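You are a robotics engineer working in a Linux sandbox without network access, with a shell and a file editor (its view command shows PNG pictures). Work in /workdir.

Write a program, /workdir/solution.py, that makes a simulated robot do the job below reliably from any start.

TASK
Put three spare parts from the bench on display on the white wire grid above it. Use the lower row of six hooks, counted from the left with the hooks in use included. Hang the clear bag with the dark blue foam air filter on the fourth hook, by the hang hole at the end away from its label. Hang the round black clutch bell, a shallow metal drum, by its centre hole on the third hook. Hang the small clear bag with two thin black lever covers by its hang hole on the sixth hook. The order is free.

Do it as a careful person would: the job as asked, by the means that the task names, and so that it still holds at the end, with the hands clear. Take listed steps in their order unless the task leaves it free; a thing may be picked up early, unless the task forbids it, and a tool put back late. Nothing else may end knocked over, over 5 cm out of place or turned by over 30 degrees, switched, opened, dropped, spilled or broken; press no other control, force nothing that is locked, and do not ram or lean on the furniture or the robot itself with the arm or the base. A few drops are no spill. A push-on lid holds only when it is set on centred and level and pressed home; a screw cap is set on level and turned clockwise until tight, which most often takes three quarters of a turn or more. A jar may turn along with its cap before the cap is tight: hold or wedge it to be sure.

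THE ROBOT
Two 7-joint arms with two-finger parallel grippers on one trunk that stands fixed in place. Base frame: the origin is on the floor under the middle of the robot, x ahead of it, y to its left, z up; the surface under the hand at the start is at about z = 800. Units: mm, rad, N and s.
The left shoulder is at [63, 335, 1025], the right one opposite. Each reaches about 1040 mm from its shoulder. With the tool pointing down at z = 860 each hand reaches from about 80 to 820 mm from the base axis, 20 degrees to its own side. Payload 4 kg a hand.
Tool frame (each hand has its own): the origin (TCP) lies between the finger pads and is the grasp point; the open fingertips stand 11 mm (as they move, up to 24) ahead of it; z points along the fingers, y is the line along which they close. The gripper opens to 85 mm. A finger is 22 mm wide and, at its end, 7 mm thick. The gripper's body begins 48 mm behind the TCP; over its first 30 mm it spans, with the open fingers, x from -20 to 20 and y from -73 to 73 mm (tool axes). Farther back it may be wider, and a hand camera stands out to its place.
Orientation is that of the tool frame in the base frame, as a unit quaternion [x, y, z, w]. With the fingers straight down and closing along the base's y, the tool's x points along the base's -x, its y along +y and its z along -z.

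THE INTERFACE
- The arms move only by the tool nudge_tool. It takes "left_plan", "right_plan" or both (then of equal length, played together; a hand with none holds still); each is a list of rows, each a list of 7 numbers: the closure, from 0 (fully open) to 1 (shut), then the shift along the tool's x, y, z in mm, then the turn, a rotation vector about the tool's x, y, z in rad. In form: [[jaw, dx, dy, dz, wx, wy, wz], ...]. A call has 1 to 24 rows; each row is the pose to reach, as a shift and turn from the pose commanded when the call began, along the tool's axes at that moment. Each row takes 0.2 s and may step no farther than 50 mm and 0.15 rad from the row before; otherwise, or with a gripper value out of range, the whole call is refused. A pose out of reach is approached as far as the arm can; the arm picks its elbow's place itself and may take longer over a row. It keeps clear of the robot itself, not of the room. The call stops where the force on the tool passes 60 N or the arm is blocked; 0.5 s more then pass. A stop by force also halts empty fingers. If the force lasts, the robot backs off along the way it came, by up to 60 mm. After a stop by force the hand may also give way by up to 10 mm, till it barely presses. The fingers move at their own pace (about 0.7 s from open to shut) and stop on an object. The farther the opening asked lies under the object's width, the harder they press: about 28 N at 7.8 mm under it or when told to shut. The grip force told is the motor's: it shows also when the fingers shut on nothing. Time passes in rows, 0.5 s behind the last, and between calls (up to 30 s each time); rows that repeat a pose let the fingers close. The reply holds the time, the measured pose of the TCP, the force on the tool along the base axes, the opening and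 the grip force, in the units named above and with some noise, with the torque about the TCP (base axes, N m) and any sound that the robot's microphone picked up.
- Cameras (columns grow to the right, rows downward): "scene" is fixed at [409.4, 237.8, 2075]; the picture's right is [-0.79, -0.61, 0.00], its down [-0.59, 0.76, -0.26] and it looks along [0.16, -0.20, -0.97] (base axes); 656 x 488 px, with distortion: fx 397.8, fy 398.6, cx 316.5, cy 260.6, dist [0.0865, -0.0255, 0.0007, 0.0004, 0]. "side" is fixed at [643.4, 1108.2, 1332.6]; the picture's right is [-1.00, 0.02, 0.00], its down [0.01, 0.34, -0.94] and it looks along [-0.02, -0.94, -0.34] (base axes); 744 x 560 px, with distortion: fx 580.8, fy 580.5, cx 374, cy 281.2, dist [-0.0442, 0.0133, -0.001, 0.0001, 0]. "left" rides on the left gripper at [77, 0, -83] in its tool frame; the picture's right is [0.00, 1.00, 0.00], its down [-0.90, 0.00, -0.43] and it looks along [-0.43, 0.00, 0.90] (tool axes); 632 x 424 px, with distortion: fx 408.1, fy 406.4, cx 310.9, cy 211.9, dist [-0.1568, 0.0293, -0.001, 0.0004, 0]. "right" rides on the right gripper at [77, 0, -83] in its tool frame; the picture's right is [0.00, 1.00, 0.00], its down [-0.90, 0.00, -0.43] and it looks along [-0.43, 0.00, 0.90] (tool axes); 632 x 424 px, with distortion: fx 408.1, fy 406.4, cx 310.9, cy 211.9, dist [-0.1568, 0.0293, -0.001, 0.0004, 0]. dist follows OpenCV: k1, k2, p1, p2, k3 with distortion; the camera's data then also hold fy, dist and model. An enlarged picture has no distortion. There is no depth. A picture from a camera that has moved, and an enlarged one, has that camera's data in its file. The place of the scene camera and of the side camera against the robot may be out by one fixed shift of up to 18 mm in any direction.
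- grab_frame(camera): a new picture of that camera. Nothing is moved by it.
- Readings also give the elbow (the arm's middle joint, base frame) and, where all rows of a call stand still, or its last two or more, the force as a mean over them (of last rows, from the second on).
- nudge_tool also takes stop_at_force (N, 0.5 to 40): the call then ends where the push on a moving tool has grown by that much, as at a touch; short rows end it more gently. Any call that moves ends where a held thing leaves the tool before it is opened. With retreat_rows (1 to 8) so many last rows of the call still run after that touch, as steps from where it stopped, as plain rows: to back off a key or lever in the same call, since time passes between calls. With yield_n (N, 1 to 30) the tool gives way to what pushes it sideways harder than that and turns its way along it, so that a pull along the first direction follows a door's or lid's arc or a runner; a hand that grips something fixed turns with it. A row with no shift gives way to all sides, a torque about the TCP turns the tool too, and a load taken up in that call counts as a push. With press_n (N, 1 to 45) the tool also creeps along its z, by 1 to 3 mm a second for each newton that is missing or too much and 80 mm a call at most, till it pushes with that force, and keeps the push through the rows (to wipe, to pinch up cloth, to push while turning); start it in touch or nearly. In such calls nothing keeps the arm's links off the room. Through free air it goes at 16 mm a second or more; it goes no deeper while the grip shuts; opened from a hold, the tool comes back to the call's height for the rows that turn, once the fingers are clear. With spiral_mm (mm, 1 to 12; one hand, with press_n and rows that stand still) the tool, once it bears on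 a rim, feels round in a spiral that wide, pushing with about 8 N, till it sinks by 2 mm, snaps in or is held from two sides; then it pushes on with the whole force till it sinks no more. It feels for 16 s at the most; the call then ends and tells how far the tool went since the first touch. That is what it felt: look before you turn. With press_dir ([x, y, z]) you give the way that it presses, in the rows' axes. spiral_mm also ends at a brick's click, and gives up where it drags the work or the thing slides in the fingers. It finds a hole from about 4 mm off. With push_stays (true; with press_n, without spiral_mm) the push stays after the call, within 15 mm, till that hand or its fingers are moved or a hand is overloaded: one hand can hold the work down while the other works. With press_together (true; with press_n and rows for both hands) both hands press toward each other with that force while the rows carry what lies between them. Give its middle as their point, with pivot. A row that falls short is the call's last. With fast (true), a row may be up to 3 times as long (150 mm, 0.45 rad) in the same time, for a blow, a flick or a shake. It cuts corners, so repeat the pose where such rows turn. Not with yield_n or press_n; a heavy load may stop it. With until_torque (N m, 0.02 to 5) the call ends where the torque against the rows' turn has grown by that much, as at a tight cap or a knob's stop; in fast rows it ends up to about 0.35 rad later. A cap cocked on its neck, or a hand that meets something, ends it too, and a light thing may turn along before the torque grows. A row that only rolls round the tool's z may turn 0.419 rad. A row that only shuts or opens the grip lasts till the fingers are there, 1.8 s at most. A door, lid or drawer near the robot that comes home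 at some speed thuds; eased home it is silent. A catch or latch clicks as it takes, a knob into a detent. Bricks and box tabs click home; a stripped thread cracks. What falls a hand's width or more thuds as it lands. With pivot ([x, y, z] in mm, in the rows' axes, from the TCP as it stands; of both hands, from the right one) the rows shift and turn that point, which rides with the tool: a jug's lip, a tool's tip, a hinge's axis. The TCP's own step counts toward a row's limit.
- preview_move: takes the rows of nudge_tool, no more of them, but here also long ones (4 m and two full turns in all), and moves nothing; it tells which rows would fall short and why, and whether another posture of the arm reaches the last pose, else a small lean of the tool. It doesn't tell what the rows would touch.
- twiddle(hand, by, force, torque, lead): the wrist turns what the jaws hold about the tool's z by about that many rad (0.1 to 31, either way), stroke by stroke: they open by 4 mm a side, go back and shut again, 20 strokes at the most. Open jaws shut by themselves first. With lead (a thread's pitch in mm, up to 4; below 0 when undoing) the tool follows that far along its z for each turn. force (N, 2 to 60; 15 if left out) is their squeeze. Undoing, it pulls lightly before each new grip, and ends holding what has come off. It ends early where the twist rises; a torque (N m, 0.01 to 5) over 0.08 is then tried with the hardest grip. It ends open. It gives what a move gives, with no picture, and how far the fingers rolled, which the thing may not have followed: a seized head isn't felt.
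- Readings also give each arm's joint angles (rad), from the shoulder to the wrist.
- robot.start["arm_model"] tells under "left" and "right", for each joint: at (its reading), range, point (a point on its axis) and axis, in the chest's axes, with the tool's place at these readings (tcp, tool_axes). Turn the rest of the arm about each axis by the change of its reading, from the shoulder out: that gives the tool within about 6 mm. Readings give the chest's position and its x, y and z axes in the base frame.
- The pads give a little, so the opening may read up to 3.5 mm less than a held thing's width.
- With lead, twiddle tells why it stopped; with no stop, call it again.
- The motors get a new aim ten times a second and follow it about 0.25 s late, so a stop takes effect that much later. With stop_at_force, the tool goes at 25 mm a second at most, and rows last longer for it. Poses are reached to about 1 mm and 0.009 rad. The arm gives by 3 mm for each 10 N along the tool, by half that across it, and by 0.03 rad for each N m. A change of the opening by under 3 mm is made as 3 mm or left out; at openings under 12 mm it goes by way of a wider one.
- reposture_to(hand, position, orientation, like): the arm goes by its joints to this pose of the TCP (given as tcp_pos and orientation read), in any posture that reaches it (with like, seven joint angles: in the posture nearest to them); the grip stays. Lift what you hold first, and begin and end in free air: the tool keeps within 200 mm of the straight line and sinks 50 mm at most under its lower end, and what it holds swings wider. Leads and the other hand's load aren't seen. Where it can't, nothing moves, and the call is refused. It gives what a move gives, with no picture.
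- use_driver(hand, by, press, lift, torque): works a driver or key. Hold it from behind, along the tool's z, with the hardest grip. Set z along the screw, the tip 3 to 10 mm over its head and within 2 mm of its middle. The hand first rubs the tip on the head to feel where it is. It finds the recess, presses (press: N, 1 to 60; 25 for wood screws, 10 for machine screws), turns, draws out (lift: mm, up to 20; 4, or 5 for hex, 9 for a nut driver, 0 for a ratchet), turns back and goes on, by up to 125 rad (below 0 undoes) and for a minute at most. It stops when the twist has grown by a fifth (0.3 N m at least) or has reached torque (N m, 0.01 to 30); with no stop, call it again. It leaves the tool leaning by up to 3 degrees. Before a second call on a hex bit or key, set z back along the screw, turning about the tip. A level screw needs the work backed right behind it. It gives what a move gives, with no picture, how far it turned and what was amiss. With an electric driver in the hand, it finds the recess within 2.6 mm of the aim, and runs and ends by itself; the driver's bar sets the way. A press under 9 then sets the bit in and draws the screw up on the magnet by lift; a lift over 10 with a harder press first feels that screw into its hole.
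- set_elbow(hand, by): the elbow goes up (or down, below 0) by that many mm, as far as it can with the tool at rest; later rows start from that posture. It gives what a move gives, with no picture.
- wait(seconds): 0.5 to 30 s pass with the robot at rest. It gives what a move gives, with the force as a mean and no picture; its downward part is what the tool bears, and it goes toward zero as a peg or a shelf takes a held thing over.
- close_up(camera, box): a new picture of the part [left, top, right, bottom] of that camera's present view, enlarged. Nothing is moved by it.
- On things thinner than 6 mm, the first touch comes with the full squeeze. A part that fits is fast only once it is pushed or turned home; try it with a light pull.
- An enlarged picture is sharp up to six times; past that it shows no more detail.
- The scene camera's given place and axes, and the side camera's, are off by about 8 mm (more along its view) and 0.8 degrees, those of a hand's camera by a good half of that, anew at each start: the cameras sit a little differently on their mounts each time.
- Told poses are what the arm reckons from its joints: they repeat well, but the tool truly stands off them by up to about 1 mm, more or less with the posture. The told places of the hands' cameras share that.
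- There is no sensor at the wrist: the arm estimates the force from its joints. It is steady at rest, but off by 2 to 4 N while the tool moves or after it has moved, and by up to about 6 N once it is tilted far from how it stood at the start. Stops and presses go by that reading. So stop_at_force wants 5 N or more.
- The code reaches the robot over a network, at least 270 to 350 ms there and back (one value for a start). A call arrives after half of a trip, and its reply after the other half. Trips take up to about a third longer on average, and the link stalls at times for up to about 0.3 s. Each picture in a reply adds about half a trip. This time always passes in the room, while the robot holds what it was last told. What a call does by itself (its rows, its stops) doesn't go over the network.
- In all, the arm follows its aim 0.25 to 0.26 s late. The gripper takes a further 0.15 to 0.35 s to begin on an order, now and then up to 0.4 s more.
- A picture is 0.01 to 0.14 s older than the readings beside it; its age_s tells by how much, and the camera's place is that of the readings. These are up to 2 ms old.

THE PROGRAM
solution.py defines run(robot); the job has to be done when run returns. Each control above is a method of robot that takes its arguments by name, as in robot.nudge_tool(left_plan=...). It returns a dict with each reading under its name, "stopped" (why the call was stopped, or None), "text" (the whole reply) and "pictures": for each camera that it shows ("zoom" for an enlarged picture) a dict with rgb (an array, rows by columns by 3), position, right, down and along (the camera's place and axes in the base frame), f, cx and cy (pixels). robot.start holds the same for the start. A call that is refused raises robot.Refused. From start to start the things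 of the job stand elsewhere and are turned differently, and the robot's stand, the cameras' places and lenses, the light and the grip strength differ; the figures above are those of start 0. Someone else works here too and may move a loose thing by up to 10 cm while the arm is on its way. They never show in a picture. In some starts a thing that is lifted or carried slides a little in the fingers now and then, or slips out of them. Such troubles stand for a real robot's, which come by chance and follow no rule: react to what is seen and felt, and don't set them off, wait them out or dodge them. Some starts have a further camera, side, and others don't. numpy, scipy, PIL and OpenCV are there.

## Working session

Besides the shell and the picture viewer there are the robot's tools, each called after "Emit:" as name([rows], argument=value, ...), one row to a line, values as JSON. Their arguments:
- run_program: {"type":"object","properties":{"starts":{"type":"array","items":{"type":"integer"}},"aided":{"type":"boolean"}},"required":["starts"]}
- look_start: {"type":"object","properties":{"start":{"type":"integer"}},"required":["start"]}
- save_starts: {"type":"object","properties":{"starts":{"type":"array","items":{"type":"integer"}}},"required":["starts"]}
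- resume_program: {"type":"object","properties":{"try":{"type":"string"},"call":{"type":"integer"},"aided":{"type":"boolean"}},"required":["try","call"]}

Start 0 reads:
t: 0.0
left_tcp_pos: [317.0, 202.6, 1199.6]
left_orientation: [0.001, 1.0, 0.0, 0.0]
left_ft_force: [0.0, 0.0, 0.0]
left_moment: [0.0, 0.0, 0.0]
left_width: 85.0
left_grip_force: 0.1
left_joint angles: [0.562, -0.052, 0.098, 1.417, 0.005, 1.777, 2.679]
left_elbow: [44.9, 346.2, 1445.0]
right_tcp_pos: [353.3, -131.9, 1199.5]
right_orientation: [0.001, 1.0, -0.001, 0.001]
right_ft_force: [0.0, 0.0, 0.0]
right_moment: [0.0, 0.0, 0.0]
right_width: 85.0
right_grip_force: 0.1
right_joint angles: [0.585, 0.112, -0.009, 1.248, 0.003, 1.782, 2.548]
right_elbow: [102.0, -309.1, 1442.8]
chest position: [0.3, -0.1, 1024.7]
chest axes: [[1.0, -0.0004, 0.0], [0.0004, 1.0, 0.0], [0.0, 0.0, 1.0]]
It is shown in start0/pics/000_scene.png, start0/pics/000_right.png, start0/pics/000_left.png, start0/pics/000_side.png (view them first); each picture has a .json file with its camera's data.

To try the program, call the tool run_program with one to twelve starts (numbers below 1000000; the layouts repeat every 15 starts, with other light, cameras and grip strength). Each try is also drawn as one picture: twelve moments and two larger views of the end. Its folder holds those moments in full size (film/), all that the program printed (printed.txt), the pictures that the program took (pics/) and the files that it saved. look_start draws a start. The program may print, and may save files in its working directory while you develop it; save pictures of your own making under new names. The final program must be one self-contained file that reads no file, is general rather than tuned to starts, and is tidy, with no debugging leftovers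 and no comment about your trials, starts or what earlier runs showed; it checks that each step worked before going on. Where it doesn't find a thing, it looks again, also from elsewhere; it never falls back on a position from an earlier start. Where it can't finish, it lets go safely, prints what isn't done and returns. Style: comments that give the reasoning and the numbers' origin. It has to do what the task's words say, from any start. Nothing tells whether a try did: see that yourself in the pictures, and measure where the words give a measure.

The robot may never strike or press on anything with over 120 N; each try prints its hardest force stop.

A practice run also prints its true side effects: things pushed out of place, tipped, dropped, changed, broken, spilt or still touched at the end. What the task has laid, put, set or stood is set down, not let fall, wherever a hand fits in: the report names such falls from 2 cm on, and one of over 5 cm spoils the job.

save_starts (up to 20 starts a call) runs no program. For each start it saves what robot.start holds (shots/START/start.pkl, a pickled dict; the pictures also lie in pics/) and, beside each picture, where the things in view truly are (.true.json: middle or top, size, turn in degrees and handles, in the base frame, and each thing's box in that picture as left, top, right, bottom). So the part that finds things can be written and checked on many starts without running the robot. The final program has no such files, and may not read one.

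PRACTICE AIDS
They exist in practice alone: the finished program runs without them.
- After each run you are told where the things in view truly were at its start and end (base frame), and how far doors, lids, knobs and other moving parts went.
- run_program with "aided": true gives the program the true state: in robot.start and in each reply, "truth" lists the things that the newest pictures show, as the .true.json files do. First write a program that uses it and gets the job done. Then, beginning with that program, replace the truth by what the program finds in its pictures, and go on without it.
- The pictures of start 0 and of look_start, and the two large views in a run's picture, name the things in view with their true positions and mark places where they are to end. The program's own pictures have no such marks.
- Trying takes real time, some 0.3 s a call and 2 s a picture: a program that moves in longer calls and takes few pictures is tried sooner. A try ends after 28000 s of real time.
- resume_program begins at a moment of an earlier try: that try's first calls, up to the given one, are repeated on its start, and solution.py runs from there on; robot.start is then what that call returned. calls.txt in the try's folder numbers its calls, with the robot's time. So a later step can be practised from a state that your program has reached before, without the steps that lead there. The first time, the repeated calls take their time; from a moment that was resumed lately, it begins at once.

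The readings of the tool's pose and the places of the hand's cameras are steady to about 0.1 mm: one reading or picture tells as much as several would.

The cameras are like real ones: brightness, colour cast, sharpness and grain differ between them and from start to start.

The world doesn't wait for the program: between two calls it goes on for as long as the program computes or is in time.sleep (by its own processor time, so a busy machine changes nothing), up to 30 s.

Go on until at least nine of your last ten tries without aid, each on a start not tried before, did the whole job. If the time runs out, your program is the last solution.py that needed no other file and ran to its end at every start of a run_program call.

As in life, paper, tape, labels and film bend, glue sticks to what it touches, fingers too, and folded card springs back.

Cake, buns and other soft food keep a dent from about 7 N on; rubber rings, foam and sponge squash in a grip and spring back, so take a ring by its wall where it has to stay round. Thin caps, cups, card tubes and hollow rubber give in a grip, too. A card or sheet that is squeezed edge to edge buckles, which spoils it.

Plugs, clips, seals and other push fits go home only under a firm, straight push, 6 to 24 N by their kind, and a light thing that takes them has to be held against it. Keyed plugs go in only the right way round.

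```bash
cd /workdir; ls -laR . | head -60; cat start0/pics/*.json; nproc; free -g; python3 -c "import cv2, numpy, scipy; print(cv2.__version__, numpy.__version__, scipy.__version__)"
```

```text
.:
total 16
drwxr-xr-x  4 agent agent 4096 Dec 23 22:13 .
drwxr-xr-x 22 root  root  4096 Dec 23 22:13 ..
drwxr-xr-x  2 agent agent 4096 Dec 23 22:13 pics
drwxr-xr-x  3 agent agent 4096 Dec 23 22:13 start0

./pics:
total 8
drwxr-xr-x 2 agent agent 4096 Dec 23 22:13 .
drwxr-xr-x 4 agent agent 4096 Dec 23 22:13 ..

./start0:
total 12
drwxr-xr-x 3 agent agent 4096 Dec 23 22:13 .
drwxr-xr-x 4 agent agent 4096 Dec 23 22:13 ..
drwxr-xr-x 2 agent agent 4096 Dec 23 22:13 pics

./start0/pics:
total 1948
drwxr-xr-x 2 agent agent   4096 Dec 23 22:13 .
drwxr-xr-x 3 agent agent   4096 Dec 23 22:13 ..
-rw-r--r-- 1 agent agent    272 Jan  1  1970 000_left.json
-rw-r--r-- 1 agent agent 371855 Jan  1  1970 000_left.png
-rw-r--r-- 1 agent agent    273 Jan  1  1970 000_right.json
-rw-r--r-- 1 agent agent 361140 Jan  1  1970 000_right.png
-rw-r--r-- 1 agent agent    273 Jan  1  1970 000_scene.json
-rw-r--r-- 1 agent agent 594040 Jan  1  1970 000_scene.png
-rw-r--r-- 1 agent agent    275 Jan  1  1970 000_side.json
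-rw-r--r-- 1 agent agent 634634 Jan  1  1970 000_side.png
{"position": [240.4, 202.7, 1282.6], "right": [0.0017, 1.0, 0.0002], "down": [0.9036, -0.0016, 0.4282], "along": [0.4282, -0.0005, -0.9036], "f": 408.1, "cx": 310.9, "cy": 211.9, "fy": 406.4, "dist": [-0.1568, 0.0293, -0.001, 0.0004, 0], "model": "radial", "age_s": 0.029}{"position": [276.7, -132.4, 1282.7], "right": [0.0016, 1.0, -0.0016], "down": [0.9032, -0.0008, 0.4293], "along": [0.4293, -0.0021, -0.9032], "f": 408.1, "cx": 310.9, "cy": 211.9, "fy": 406.4, "dist": [-0.1568, 0.0293, -0.001, 0.0004, 0], "model": "radial", "age_s": 0.03}{"position": [409.4, 237.8, 2075.0], "right": [-0.7917, -0.611, 0.0], "down": [-0.5902, 0.7648, -0.2585], "along": [0.1579, -0.2047, -0.966], "f": 397.8, "cx": 316.5, "cy": 260.6, "fy": 398.6, "dist": [0.0865, -0.0255, 0.0007, 0.0004, 0], "model": "radial", "age_s": 0.033}{"position": [643.4, 1108.2, 1332.6], "right": [-0.9997, 0.0229, 0.0], "down": [0.0078, 0.3415, -0.9398], "along": [-0.0215, -0.9396, -0.3416], "f": 580.8, "cx": 374.0, "cy": 281.2, "fy": 580.5, "dist": [-0.0442, 0.0133, -0.001, 0.0001, 0], "model": "radial", "age_s": 0.018}2
               total        used        free      shared  buff/cache   available
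Mem:               3           0           3           0           0           3
Swap:              0           0           0
4.12.0 2.3.5 1.16.1
```

View /workdir/start0/pics/000_scene.png

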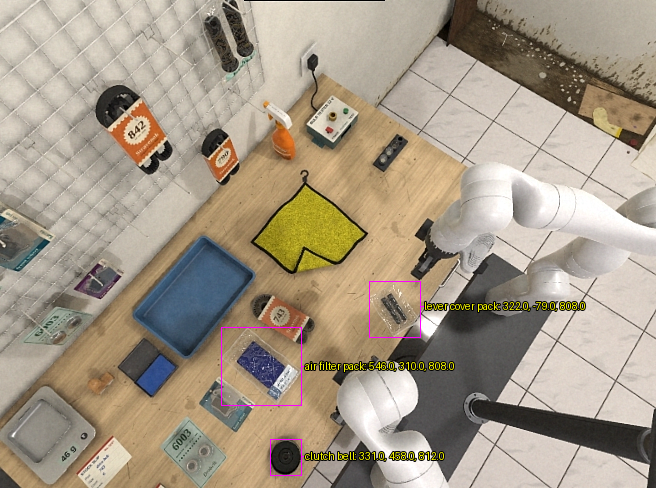

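View /workdir/start0/pics/000_side.png

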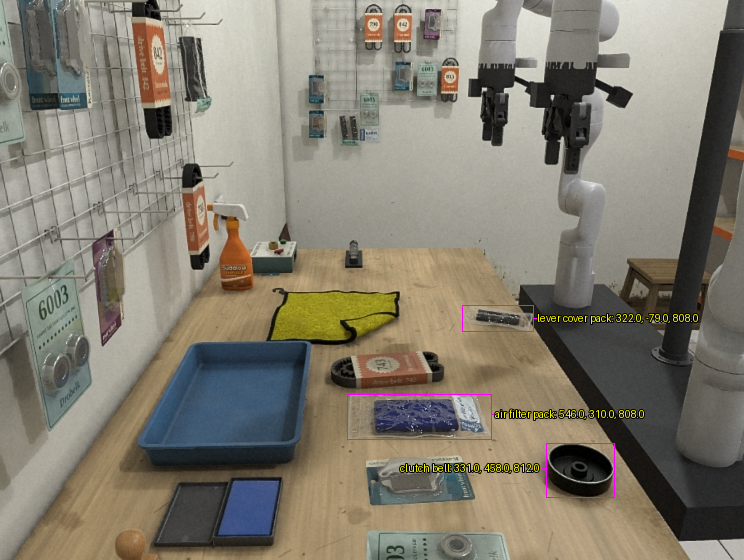

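View /workdir/start0/pics/000_left.png

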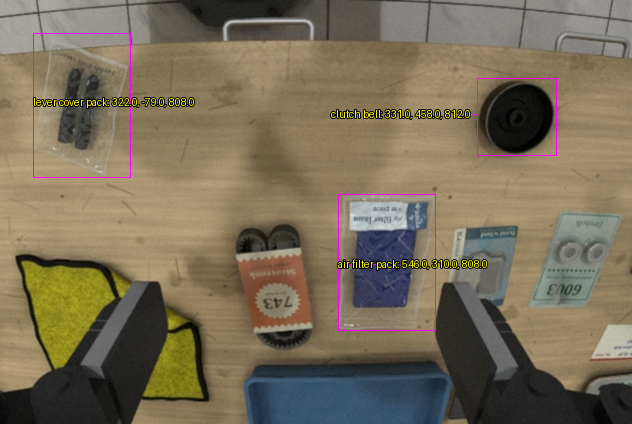

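View /workdir/start0/pics/000_right.png

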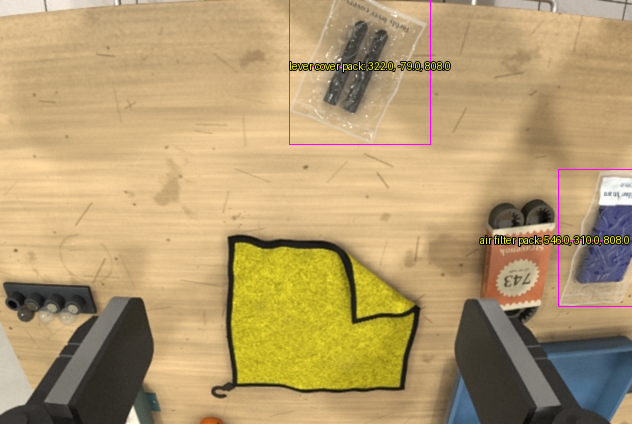

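Emit:
save_starts(starts=[0,1,2,3,4,5,6,7,8,9,10,11,12,13,14])

```text
shots/0: start.pkl, pics/000_scene.true.json, pics/000_right.true.json, pics/000_left.true.json, pics/000_side.true.json
shots/1: start.pkl, pics/000_scene.true.json, pics/000_right.true.json, pics/000_left.true.json, pics/000_side.true.json
shots/2: start.pkl, pics/000_scene.true.json, pics/000_right.true.json, pics/000_left.true.json, pics/000_side.true.json
shots/3: start.pkl, pics/000_scene.true.json, pics/000_right.true.json, pics/000_left.true.json, pics/000_side.true.json
shots/4: start.pkl, pics/000_scene.true.json, pics/000_right.true.json, pics/000_left.true.json, pics/000_side.true.json
shots/5: start.pkl, pics/000_scene.true.json, pics/000_right.true.json, pics/000_left.true.json, pics/000_side.true.json
shots/6: start.pkl, pics/000_scene.true.json, pics/000_right.true.json, pics/000_left.true.json, pics/000_side.true.json
shots/7: start.pkl, pics/000_scene.true.json, pics/000_right.true.json, pics/000_left.true.json, pics/000_side.true.json
shots/8: start.pkl, pics/000_scene.true.json, pics/000_right.true.json, pics/000_left.true.json, pics/000_side.true.json
shots/9: start.pkl, pics/000_scene.true.json, pics/000_right.true.json, pics/000_left.true.json, pics/000_side.true.json
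shots/10: start.pkl, pics/000_scene.true.json, pics/000_right.true.json, pics/000_left.true.json, pics/000_side.true.json
shots/11: start.pkl, pics/000_scene.true.json, pics/000_right.true.json, pics/000_left.true.json, pics/000_side.true.json
shots/12: start.pkl, pics/000_scene.true.json, pics/000_right.true.json, pics/000_left.true.json, pics/000_side.true.json
shots/13: start.pkl, pics/000_scene.true.json, pics/000_right.true.json, pics/000_left.true.json, pics/000_side.true.json
shots/14: start.pkl, pics/000_scene.true.json, pics/000_right.true.json, pics/000_left.true.json, pics/000_side.true.json
```

Emit:
look_start(start=1)

```text
t: 0.0
left_tcp_pos: [318.1, 201.3, 1226.3]
left_orientation: [0.002, 1.0, -0.002, 0.002]
left_ft_force: [0.0, 0.0, 0.0]
left_moment: [0.0, 0.0, 0.0]
left_width: 85.2
left_grip_force: 0.0
left_joint angles: [1.592, -0.113, 0.988, 1.337, 0.098, 1.862, 2.566]
left_elbow: [68.9, 372.0, 1442.9]
right_tcp_pos: [366.9, -83.9, 1199.7]
right_orientation: [0.001, 1.0, 0.0, 0.0]
right_ft_force: [0.0, 0.0, 0.0]
right_moment: [0.0, 0.0, 0.0]
right_width: 85.2
right_grip_force: 0.1
right_joint angles: [0.667, 0.211, -0.009, 1.126, 0.002, 1.805, 2.466]
right_elbow: [132.0, -280.0, 1435.9]
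chest position: [-0.1, 0.0, 1024.8]
chest axes: [[1.0, -0.0004, 0.0], [0.0004, 1.0, 0.0], [0.0, 0.0, 1.0]]
pictures: runs/002_start1/pics/000_scene.png, runs/002_start1/pics/000_right.png, runs/002_start1/pics/000_left.png, runs/002_start1/pics/000_side.png
```

```bash
cd /workdir; cat shots/0/pics/*.true.json | head -c 9000; echo; python3 -c "
import pickle
s=pickle.load(open('shots/0/start.pkl','rb'))
for k,v in s.items():
    if k=='pictures':
        for c,p in v.items(): print(c,{a:(b if a!='rgb' else b.shape) for a,b in p.items()})
    else: print(k,v)
"; ls shots/*/pics | head -30; python3 -m pip list 2>/dev/null
```

```text
{"time_s": 0.0, "things": [{"name": "air filter pack", "centre": [546.0, 310.0, 808.0], "size": [118.0, 220.0, 17.0], "yaw": -90.0, "tilt": 0, "foot_top_z": [800.0, 817.0], "box": [338, 194, 435, 330]}, {"name": "fourth lower bench hook", "top": [980.0, 75.0, 1130.0], "size": [6.0, 100.0], "yaw": -90.0}, {"name": "clutch bell", "centre": [331.0, 458.0, 812.0], "size": [88.0, 87.0, 24.0], "yaw": 50.0, "tilt": 0, "foot_top_z": [800.0, 824.0], "box": [477, 78, 556, 155]}, {"name": "third lower bench hook", "top": [980.0, 225.0, 1130.0], "size": [6.0, 100.0], "yaw": -90.0}, {"name": "lever cover pack", "centre": [322.0, -79.0, 808.0], "size": [100.0, 145.0, 16.0], "yaw": -111.0, "tilt": 0, "foot_top_z": [800.0, 816.0], "box": [33, 33, 130, 177]}, {"name": "sixth lower bench hook", "top": [980.0, -225.0, 1130.0], "size": [6.0, 100.0], "yaw": -90.0}]}{"time_s": 0.0, "things": [{"name": "air filter pack", "centre": [546.0, 310.0, 808.0], "size": [118.0, 220.0, 17.0], "yaw": -90.0, "tilt": 0, "foot_top_z": [800.0, 817.0], "box": [558, 169, 647, 306]}, {"name": "fourth lower bench hook", "top": [980.0, 75.0, 1130.0], "size": [6.0, 100.0], "yaw": -90.0},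 {"name": "clutch bell", "centre": [331.0, 458.0, 812.0], "size": [88.0, 87.0, 24.0], "yaw": 50.0, "tilt": 0, "foot_top_z": [800.0, 824.0]}, {"name": "third lower bench hook", "top": [980.0, 225.0, 1130.0], "size": [6.0, 100.0], "yaw": -90.0}, {"name": "lever cover pack", "centre": [322.0, -79.0, 808.0], "size": [100.0, 145.0, 16.0], "yaw": -111.0, "tilt": 0, "foot_top_z": [800.0, 816.0], "box": [289, -14, 430, 144]}, {"name": "sixth lower bench hook", "top": [980.0, -225.0, 1130.0], "size": [6.0, 100.0], "yaw": -90.0}]}{"time_s": 0.0, "things": [{"name": "air filter pack", "centre": [546.0, 310.0, 808.0], "size": [118.0, 220.0, 17.0], "yaw": -90.0, "tilt": 0, "foot_top_z": [800.0, 817.0], "box": [221, 327, 301, 405]}, {"name": "fourth lower bench hook", "top": [980.0, 75.0, 1130.0], "size": [6.0, 100.0], "yaw": -90.0}, {"name": "clutch bell", "centre": [331.0, 458.0, 812.0], "size": [88.0, 87.0, 24.0], "yaw": 50.0, "tilt": 0, "foot_top_z": [800.0, 824.0], "box": [270, 439, 301, 475]}, {"name": "third lower bench hook", "top": [980.0, 225.0, 1130.0], "size": [6.0, 100.0], "yaw": -90.0}, {"name": "lever cover pack", "centre": [322.0, -79.0, 808.0], "size": [100.0, 145.0, 16.0], "yaw": -111.0, "tilt": 0, "foot_top_z": [800.0, 816.0], "box": [369, 281, 420, 337]}, {"name": "sixth lower bench hook", "top": [980.0, -225.0, 1130.0], "size": [6.0, 100.0], "yaw": -90.0}]}{"time_s": 0.0, "things": [{"name": "air filter pack", "centre": [546.0, 310.0, 808.0], "size": [118.0, 220.0, 17.0], "yaw": -90.0, "tilt": 0, "foot_top_z": [800.0, 817.0], "box": [347, 394, 491, 439]}, {"name": "fourth lower bench hook", "top": [980.0, 75.0, 1130.0], "size": [6.0, 100.0], "yaw": -90.0}, {"name": "clutch bell", "centre": [331.0, 458.0, 812.0], "size": [88.0, 87.0, 24.0], "yaw": 50.0, "tilt": 0,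 "foot_top_z": [800.0, 824.0], "box": [546, 443, 614, 497]}, {"name": "third lower bench hook", "top": [980.0, 225.0, 1130.0], "size": [6.0, 100.0], "yaw": -90.0}, {"name": "lever cover pack", "centre": [322.0, -79.0, 808.0], "size": [100.0, 145.0, 16.0], "yaw": -111.0, "tilt": 0, "foot_top_z": [800.0, 816.0], "box": [462, 305, 533, 331]}, {"name": "sixth lower bench hook", "top": [980.0, -225.0, 1130.0], "size": [6.0, 100.0], "yaw": -90.0}]}
stopped None
text t: 0.0
left_tcp_pos: [317.0, 202.6, 1199.6]
left_orientation: [0.001, 1.0, 0.0, 0.0]
left_ft_force: [0.0, 0.0, 0.0]
left_moment: [0.0, 0.0, 0.0]
left_width: 85.0
left_grip_force: 0.1
left_joint angles: [0.562, -0.052, 0.098, 1.417, 0.005, 1.777, 2.679]
left_elbow: [44.9, 346.2, 1445.0]
right_tcp_pos: [353.3, -131.9, 1199.5]
right_orientation: [0.001, 1.0, -0.001, 0.001]
right_ft_force: [0.0, 0.0, 0.0]
right_moment: [0.0, 0.0, 0.0]
right_width: 85.0
right_grip_force: 0.1
right_joint angles: [0.585, 0.112, -0.009, 1.248, 0.003, 1.782, 2.548]
right_elbow: [102.0, -309.1, 1442.8]
chest position: [0.3, -0.1, 1024.7]
chest axes: [[1.0, -0.0004, 0.0], [0.0004, 1.0, 0.0], [0.0, 0.0, 1.0]]
t 0.0
left_tcp_pos [317.0, 202.6, 1199.6]
left_orientation [0.001, 1.0, 0.0, 0.0]
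left_ft_force [0.0, 0.0, 0.0]
left_moment [0.0, 0.0, 0.0]
left_width 85.0
left_grip_force 0.1
left_joint angles [0.562, -0.052, 0.098, 1.417, 0.005, 1.777, 2.679]
left_elbow [44.9, 346.2, 1445.0]
right_tcp_pos [353.3, -131.9, 1199.5]
right_orientation [0.001, 1.0, -0.001, 0.001]
right_ft_force [0.0, 0.0, 0.0]
right_moment [0.0, 0.0, 0.0]
right_width 85.0
right_grip_force 0.1
right_joint angles [0.585, 0.112, -0.009, 1.248, 0.003, 1.782, 2.548]
right_elbow [102.0, -309.1, 1442.8]
chest position [0.3, -0.1, 1024.7]
chest axes [[1.0, -0.0004, 0.0], [0.0004, 1.0, 0.0], [0.0, 0.0, 1.0]]
scene {'position': array([ 409.4,  237.8, 2075. ]), 'right': array([-0.7917, -0.611 ,  0.    ]), 'down': array([-0.5902,  0.7648, -0.2585]), 'along': array([ 0.1579, -0.2047, -0.966 ]), 'f': 397.8, 'cx': 316.5, 'cy': 260.6, 'fy': 398.6, 'dist': array([ 0.0865, -0.0255,  0.0007,  0.0004,  0.    ]), 'model': 'radial', 'age_s': 0.033, 'rgb': (488, 656, 3)}
right {'position': array([ 276.7, -132.4, 1282.7]), 'right': array([ 0.0016,  1.    , -0.0016]), 'down': array([ 9.032e-01, -8.000e-04,  4.293e-01]), 'along': array([ 0.4293, -0.0021, -0.9032]), 'f': 408.1, 'cx': 310.9, 'cy': 211.9, 'fy': 406.4, 'dist': array([-0.1568,  0.0293, -0.001 ,  0.0004,  0.    ]), 'model': 'radial', 'age_s': 0.03, 'rgb': (424, 632, 3)}
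left {'position': array([ 240.4,  202.7, 1282.6]), 'right': array([1.7e-03, 1.0e+00, 2.0e-04]), 'down': array([ 0.9036, -0.0016,  0.4282]), 'along': array([ 4.282e-01, -5.000e-04, -9.036e-01]), 'f': 408.1, 'cx': 310.9, 'cy': 211.9, 'fy': 406.4, 'dist': array([-0.1568,  0.0293, -0.001 ,  0.0004,  0.    ]), 'model': 'radial', 'age_s': 0.029, 'rgb': (424, 632, 3)}
side {'position': array([ 643.4, 1108.2, 1332.6]), 'right': array([-0.9997,  0.0229,  0.    ]), 'down': array([ 0.0078,  0.3415, -0.9398]), 'along': array([-0.0215, -0.9396, -0.3416]), 'f': 580.8, 'cx': 374.0, 'cy': 281.2, 'fy': 580.5, 'dist': array([-0.0442,  0.0133, -0.001 ,  0.0001,  0.    ]), 'model': 'radial', 'age_s': 0.018, 'rgb': (560, 744, 3)}
arm_model {'left': {'at': [0.56235, -0.05271, 0.09774, 1.41808, 0.00576, 1.7764, 2.67943], 'range': [[-3.05433, 3.05433], [-2.19911, 2.19911], [-3.05433, 3.05433], [0.03491, 2.53073], [-3.05433, 3.05433], [-2.04204, 2.04204], [-3.05433, 3.05433]], 'point': [[60.0, 330.0, -128.4], [62.9, 334.5, 0.0], [56.9, 345.8, 210.1], [44.7, 346.1, 420.2], [224.3, 249.1, 462.7], [317.0, 202.6, 484.3], [316.9, 202.5, 316.8]], 'axis': [[0.0, 0.0, -1.0], [0.5332, 0.846, 0.0], [-0.0445, 0.0281, 0.9986], [0.4482, 0.8939, -0.0051], [0.8757, -0.4378, 0.2038], [0.4471, 0.8945, 0.0005], [-0.0001, 0.0006, -1.0]], 'slides': [False, False, False, False, False, False, False], 'tcp': [316.9, 202.6, 174.8], 'tool_axes': [[-1.0, 0.0014, 0.0001], [0.0014, 1.0, 0.0006], [-0.0001, 0.0006, -1.0]]}, 'right': {'at': [0.58538, 0.11135, -0.00803, 1.24774, 0.00262, 1.78216, 2.54783], 'range': [[-3.05433, 3.05433], [-2.19911, 2.19911], [-3.05433, 3.05433], [0.03491, 2.53073], [-3.05433, 3.05433], [-2.04204, 2.04204], [-3.05433, 3.05433]], 'point': [[60.0, -330.0, -128.4], [63.0, -334.5, 0.0], [86.0, -326.9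, 209.1], [101.9, -308.7, 418.2], [267.3, -189.5, 461.9], [353.1, -131.4, 484.2], [353.2, -131.5, 316.7]], 'axis': [[0.0, 0.0, 1.0], [-0.5525, 0.8335, 0.0], [-0.0927, -0.0614, -0.9938], [-0.5591, 0.8291, 0.0009], [-0.8107, -0.5465, -0.21], [-0.5587, 0.8294, -0.0017], [-0.0011, 0.0013, 1.0]], 'slides': [False, False, False, False, False, False, False], 'tcp': [353.4, -131.7, 174.7], 'tool_axes': [[-1.0, 0.001, -0.0011], [0.001, 1.0, -0.0013], [0.0011, -0.0013, -1.0]]}}
shots/0/pics:
000_left.json
000_left.png
000_left.true.json
000_right.json
000_right.png
000_right.true.json
000_scene.json
000_scene.png
000_scene.true.json
000_side.json
000_side.png
000_side.true.json

shots/1/pics:
000_left.json
000_left.png
000_left.true.json
000_right.json
000_right.png
000_right.true.json
000_scene.json
000_scene.png
000_scene.true.json
000_side.json
000_side.png
000_side.true.json

shots/10/pics:
000_left.json
```

View /workdir/runs/002_start1/pics/000_scene.png

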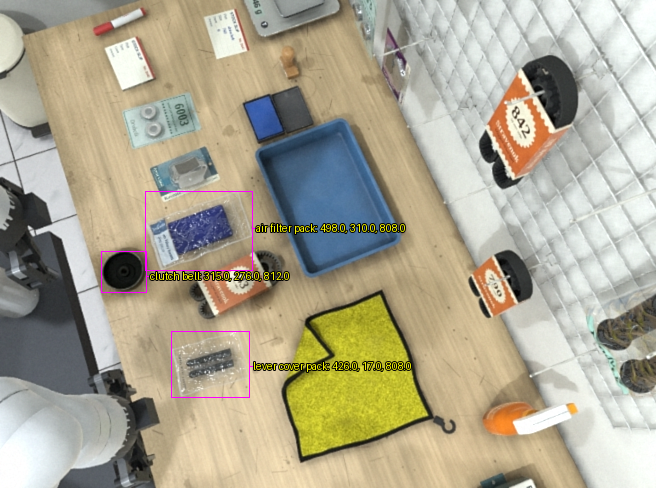

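View /workdir/runs/002_start1/pics/000_side.png

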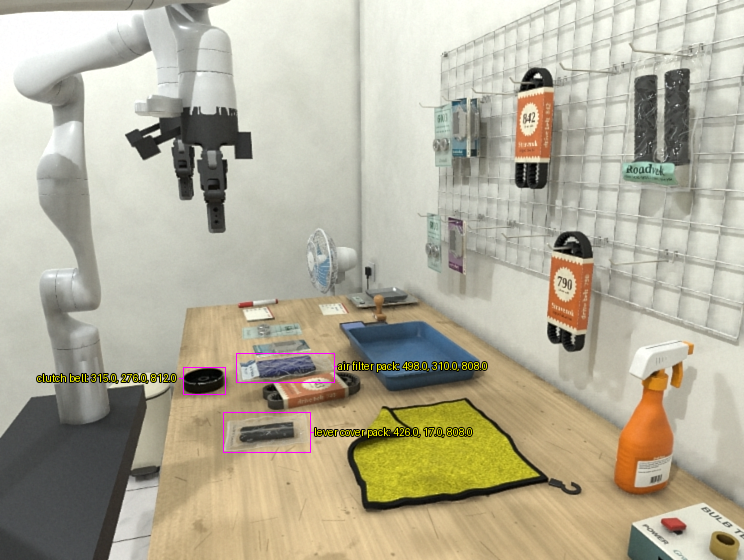

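```bash
cd /workdir; python3 -c "
import pickle,json,glob
for i in range(15):
    s=pickle.load(open(f'shots/{i}/start.pkl','rb'))
    t=json.load(open(f'shots/{i}/pics/000_scene.true.json'))
    print(i,list(s['pictures']),s['left_tcp_pos'],s['right_tcp_pos'],s['chest position'], s['pictures']['left']['f'],s['pictures']['left']['rgb'].shape, s['pictures']['scene']['position'])
    for th in t['things']:
        print('    ',th['name'],th.get('centre',th.get('top')),th['size'],th['yaw'],th.get('tilt'))
"
python3 -c "
from PIL import Image
for cam in ['scene','left','right','side']:
    W=Image.new('RGB',(5*420,3*320))
    for i in range(15):
        try: im=Image.open(f'shots/{i}/pics/000_{cam}.png')
        except: continue
        im.thumbnail((420,320)); W.paste(im,((i%5)*420,(i//5)*320))
    W.save(f'/tmp/m_{cam}.png')
"
```

```text
0 ['scene', 'right', 'left', 'side'] [317.0, 202.6, 1199.6] [353.3, -131.9, 1199.5] [0.3, -0.1, 1024.7] 408.1 (424, 632, 3) [ 409.4  237.8 2075. ]
     air filter pack [546.0, 310.0, 808.0] [118.0, 220.0, 17.0] -90.0 0
     fourth lower bench hook [980.0, 75.0, 1130.0] [6.0, 100.0] -90.0 None
     clutch bell [331.0, 458.0, 812.0] [88.0, 87.0, 24.0] 50.0 0
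     third lower bench hook [980.0, 225.0, 1130.0] [6.0, 100.0] -90.0 None
     lever cover pack [322.0, -79.0, 808.0] [100.0, 145.0, 16.0] -111.0 0
     sixth lower bench hook [980.0, -225.0, 1130.0] [6.0, 100.0] -90.0 None
1 ['scene', 'right', 'left', 'side'] [318.1, 201.3, 1226.3] [366.9, -83.9, 1199.7] [-0.1, 0.0, 1024.8] 408.1 (424, 632, 3) [ 597.2 -161.6 1981.5]
     air filter pack [498.0, 310.0, 808.0] [118.0, 220.0, 17.0] -90.0 0
     fourth lower bench hook [980.0, 75.0, 1130.0] [6.0, 100.0] -90.0 None
     clutch bell [315.0, 276.0, 812.0] [88.0, 87.0, 24.0] -17.0 0
     third lower bench hook [980.0, 225.0, 1130.0] [6.0, 100.0] -90.0 None
     lever cover pack [426.0, 17.0, 808.0] [100.0, 145.0, 16.0] -96.0 0
     sixth lower bench hook [980.0, -225.0, 1130.0] [6.0, 100.0] -90.0 None
2 ['scene', 'right', 'left', 'side'] [363.5, 282.6, 1199.5] [370.7, -62.8, 1234.0] [0.0, 0.2, 1024.8] 408.1 (424, 632, 3) [ 807.4  420.  1986.2]
     air filter pack [625.0, 360.0, 808.0] [118.0, 220.0, 17.0] -90.0 0
     fourth lower bench hook [1030.0, 125.0, 1130.0] [6.0, 100.0] -90.0 None
     clutch bell [401.0, 407.0, 812.0] [88.0, 87.0, 24.0] -115.0 0
     third lower bench hook [1030.0, 275.0, 1130.0] [6.0, 100.0] -90.0 None
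     lever cover pack [371.0, 181.0, 808.0] [100.0, 145.0, 16.0] -10.0 0
     sixth lower bench hook [1030.0, -175.0, 1130.0] [6.0, 100.0] -90.0 None
3 ['scene', 'right', 'left', 'side'] [316.5, 202.8, 1199.8] [354.3, -125.8, 1238.5] [-0.1, 0.1, 1024.7] 408.1 (424, 632, 3) [ 458.8  395.  1986.5]
     air filter pack [624.0, 269.0, 808.0] [118.0, 220.0, 17.0] 93.0 0
     fourth lower bench hook [980.0, 25.0, 1130.0] [6.0, 100.0] -90.0 None
     clutch bell [305.0, 363.0, 812.0] [88.0, 87.0, 24.0] 163.0 0
     third lower bench hook [980.0, 175.0, 1130.0] [6.0, 100.0] -90.0 None
     lever cover pack [383.0, 54.0, 808.0] [100.0, 145.0, 16.0] -81.0 0
     sixth lower bench hook [980.0, -275.0, 1130.0] [6.0, 100.0] -90.0 None
4 ['scene', 'right', 'left', 'side'] [327.7, 185.2, 1199.9] [368.9, -72.8, 1224.9] [0.1, -0.0, 1024.7] 408.1 (424, 632, 3) [ 694.9   -5.  2028. ]
     air filter pack [517.0, 310.0, 808.0] [118.0, 220.0, 17.0] -90.0 0
     fourth lower bench hook [980.0, 75.0, 1130.0] [6.0, 100.0] -90.0 None
     clutch bell [293.0, 363.0, 812.0] [88.0, 87.0, 24.0] 15.0 0
     third lower bench hook [980.0, 225.0, 1130.0] [6.0, 100.0] -90.0 None
     lever cover pack [383.0, -109.0, 808.0] [100.0, 145.0, 16.0] -11.0 0
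     sixth lower bench hook [980.0, -225.0, 1130.0] [6.0, 100.0] -90.0 None
5 ['scene', 'right', 'left', 'side'] [326.2, 187.7, 1199.0] [359.4, -112.0, 1199.3] [-0.2, -0.1, 1024.7] 408.1 (424, 632, 3) [ 613.3  -68.9 2034.8]
     air filter pack [621.0, 330.0, 808.0] [118.0, 220.0, 17.0] -90.0 0
     fourth lower bench hook [980.0, 75.0, 1130.0] [6.0, 100.0] -90.0 None
     clutch bell [429.0, 431.0, 812.0] [88.0, 87.0, 24.0] 124.0 0
     third lower bench hook [980.0, 225.0, 1130.0] [6.0, 100.0] -90.0 None
     lever cover pack [400.0, -109.0, 808.0] [100.0, 145.0, 16.0] -14.0 0
     sixth lower bench hook [980.0, -225.0, 1130.0] [6.0, 100.0] -90.0 None
6 ['scene', 'right', 'left', 'side'] [341.1, 158.3, 1199.7] [357.2, -116.9, 1199.8] [-0.2, -0.1, 1024.7] 408.1 (424, 632, 3) [ 455.3   69.6 2022.1]
     air filter pack [623.0, 260.0, 808.0] [118.0, 220.0, 17.0] -90.0 0
     fourth lower bench hook [1030.0, 25.0, 1130.0] [6.0, 100.0] -90.0 None
     clutch bell [486.0, 42.0, 812.0] [88.0, 87.0, 24.0] -166.0 0
     third lower bench hook [1030.0, 175.0, 1130.0] [6.0, 100.0] -90.0 None
     lever cover pack [421.0, -134.0, 808.0] [100.0, 145.0, 16.0] 86.0 0
     sixth lower bench hook [1030.0, -275.0, 1130.0] [6.0, 100.0] -90.0 None
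7 ['scene', 'right', 'left', 'side'] [332.4, 175.8, 1199.5] [365.1, -90.5, 1224.2] [-0.1, 0.1, 1024.8] 408.1 (424, 632, 3) [ 762.6  394.7 2025.8]
     air filter pack [532.0, 310.0, 808.0] [118.0, 220.0, 17.0] -90.0 0
     fourth lower bench hook [980.0, 75.0, 1130.0] [6.0, 100.0] -90.0 None
     clutch bell [340.0, 463.0, 812.0] [88.0, 87.0, 24.0] 45.0 0
     third lower bench hook [980.0, 225.0, 1130.0] [6.0, 100.0] -90.0 None
     lever cover pack [350.0, -64.0, 808.0] [100.0, 145.0, 16.0] -52.0 0
     sixth lower bench hook [980.0, -225.0, 1130.0] [6.0, 100.0] -90.0 None
8 ['scene', 'right', 'left', 'side'] [328.0, 184.2, 1236.8] [358.7, -112.4, 1199.8] [0.1, 0.1, 1024.8] 408.1 (424, 632, 3) [ 811.6  352.1 1958. ]
     air filter pack [520.0, 360.0, 808.0] [118.0, 220.0, 17.0] -90.0 0
     fourth lower bench hook [980.0, 125.0, 1130.0] [6.0, 100.0] -90.0 None
     clutch bell [312.0, 379.0, 812.0] [88.0, 87.0, 24.0] 71.0 0
     third lower bench hook [980.0, 275.0, 1130.0] [6.0, 100.0] -90.0 None
     lever cover pack [430.0, 44.0, 808.0] [100.0, 145.0, 16.0] 169.0 0
     sixth lower bench hook [980.0, -175.0, 1130.0] [6.0, 100.0] -90.0 None
9 ['scene', 'right', 'left', 'side'] [349.8, 137.0, 1200.3] [343.5, -153.4, 1199.8] [0.0, -0.0, 1024.7] 408.1 (424, 632, 3) [ 595.6   90.  2058.6]
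     air filter pack [526.0, 260.0, 808.0] [118.0, 220.0, 17.0] -90.0 0
     fourth lower bench hook [980.0, 25.0, 1130.0] [6.0, 100.0] -90.0 None
     clutch bell [380.0, 32.0, 812.0] [88.0, 87.0, 24.0] 164.0 0
     third lower bench hook [980.0, 175.0, 1130.0] [6.0, 100.0] -90.0 None
     lever cover pack [316.0, -174.0, 808.0] [100.0, 145.0, 16.0] 169.0 0
     sixth lower bench hook [980.0, -275.0, 1130.0] [6.0, 100.0] -90.0 None
     743 drive belt pack [567.0, 111.0, 811.0] [87.0, 207.0, 22.0] -83.0 0
10 ['scene', 'right', 'left', 'side'] [357.2, 118.5, 1199.7] [347.8, -144.7, 1199.7] [-0.1, -0.1, 1024.9] 408.1 (424, 632, 3) [ 633.   -89.1 2053.6]
     air filter pack [521.0, 260.0, 808.0] [118.0, 220.0, 17.0] -90.0 0
     fourth lower bench hook [980.0, 25.0, 1130.0] [6.0, 100.0] -90.0 None
     clutch bell [329.0, 297.0, 812.0] [88.0, 87.0, 24.0] -92.0 0
     third lower bench hook [980.0, 175.0, 1130.0] [6.0, 100.0] -90.0 None
     lever cover pack [297.0, -284.0, 808.0] [100.0, 145.0, 16.0] -13.0 0
     sixth lower bench hook [980.0, -275.0, 1130.0] [6.0, 100.0] -90.0 None
     743 drive belt pack [562.0, 111.0, 811.0] [87.0, 207.0, 22.0] -83.0 0
11 ['scene', 'right', 'left', 'side'] [317.8, 202.5, 1199.9] [358.6, -113.6, 1224.0] [-0.2, 0.1, 1024.9] 408.1 (424, 632, 3) [ 732.2   -8.5 2022.7]
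     air filter pack [524.0, 310.0, 808.0] [118.0, 220.0, 17.0] -90.0 0
     fourth lower bench hook [980.0, 75.0, 1130.0] [6.0, 100.0] -90.0 None
     clutch bell [317.0, 320.0, 812.0] [88.0, 87.0, 24.0] -47.0 0
     third lower bench hook [980.0, 225.0, 1130.0] [6.0, 100.0] -90.0 None
     lever cover pack [353.0, 116.0, 808.0] [100.0, 145.0, 16.0] -33.0 0
     sixth lower bench hook [980.0, -225.0, 1130.0] [6.0, 100.0] -90.0 None
12 ['scene', 'right', 'left', 'side'] [382.0, 255.9, 1199.9] [366.7, -84.5, 1199.6] [-0.0, 0.1, 1024.8] 408.1 (424, 632, 3) [ 500.3  162.  1993.6]
     air filter pack [531.0, 360.0, 808.0] [118.0, 220.0, 17.0] -90.0 0
     fourth lower bench hook [980.0, 125.0, 1130.0] [6.0, 100.0] -90.0 None
     clutch bell [379.0, 152.0, 812.0] [88.0, 87.0, 24.0] -83.0 0
     third lower bench hook [980.0, 275.0, 1130.0] [6.0, 100.0] -90.0 None
     lever cover pack [436.0, -46.0, 808.0] [100.0, 145.0, 16.0] -15.0 0
     sixth lower bench hook [980.0, -175.0, 1130.0] [6.0, 100.0] -90.0 None
     743 drive belt pack [572.0, 211.0, 811.0] [87.0, 207.0, 22.0] -83.0 0
13 ['scene', 'right', 'left', 'side'] [313.9, 208.1, 1199.6] [359.4, -110.7, 1199.5] [0.0, -0.0, 1024.9] 408.1 (424, 632, 3) [ 785.6  339.5 2025.3]
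     air filter pack [583.0, 310.0, 808.0] [118.0, 220.0, 17.0] -90.0 0
     fourth lower bench hook [980.0, 75.0, 1130.0] [6.0, 100.0] -90.0 None
     clutch bell [312.0, 451.0, 812.0] [88.0, 87.0, 24.0] 71.0 0
     third lower bench hook [980.0, 225.0, 1130.0] [6.0, 100.0] -90.0 None
     lever cover pack [356.0, -67.0, 808.0] [100.0, 145.0, 16.0] -15.0 0
     sixth lower bench hook [980.0, -225.0, 1130.0] [6.0, 100.0] -90.0 None
14 ['scene', 'right', 'left', 'side'] [343.3, 151.5, 1199.4] [364.9, -93.6, 1200.3] [0.0, 0.1, 1024.8] 408.1 (424, 632, 3) [ 742.9  283.1 1984.5]
     air filter pack [523.0, 310.0, 808.0] [118.0, 220.0, 17.0] -90.0 0
     fourth lower bench hook [980.0, 75.0, 1130.0] [6.0, 100.0] -90.0 None
     clutch bell [308.0, 345.0, 812.0] [88.0, 87.0, 24.0] -110.0 0
     third lower bench hook [980.0, 225.0, 1130.0] [6.0, 100.0] -90.0 None
     lever cover pack [434.0, -38.0, 808.0] [100.0, 145.0, 16.0] 109.0 0
     sixth lower bench hook [980.0, -225.0, 1130.0] [6.0, 100.0] -90.0 None
     743 drive belt pack [564.0, 161.0, 811.0] [87.0, 207.0, 22.0] -83.0 0
```

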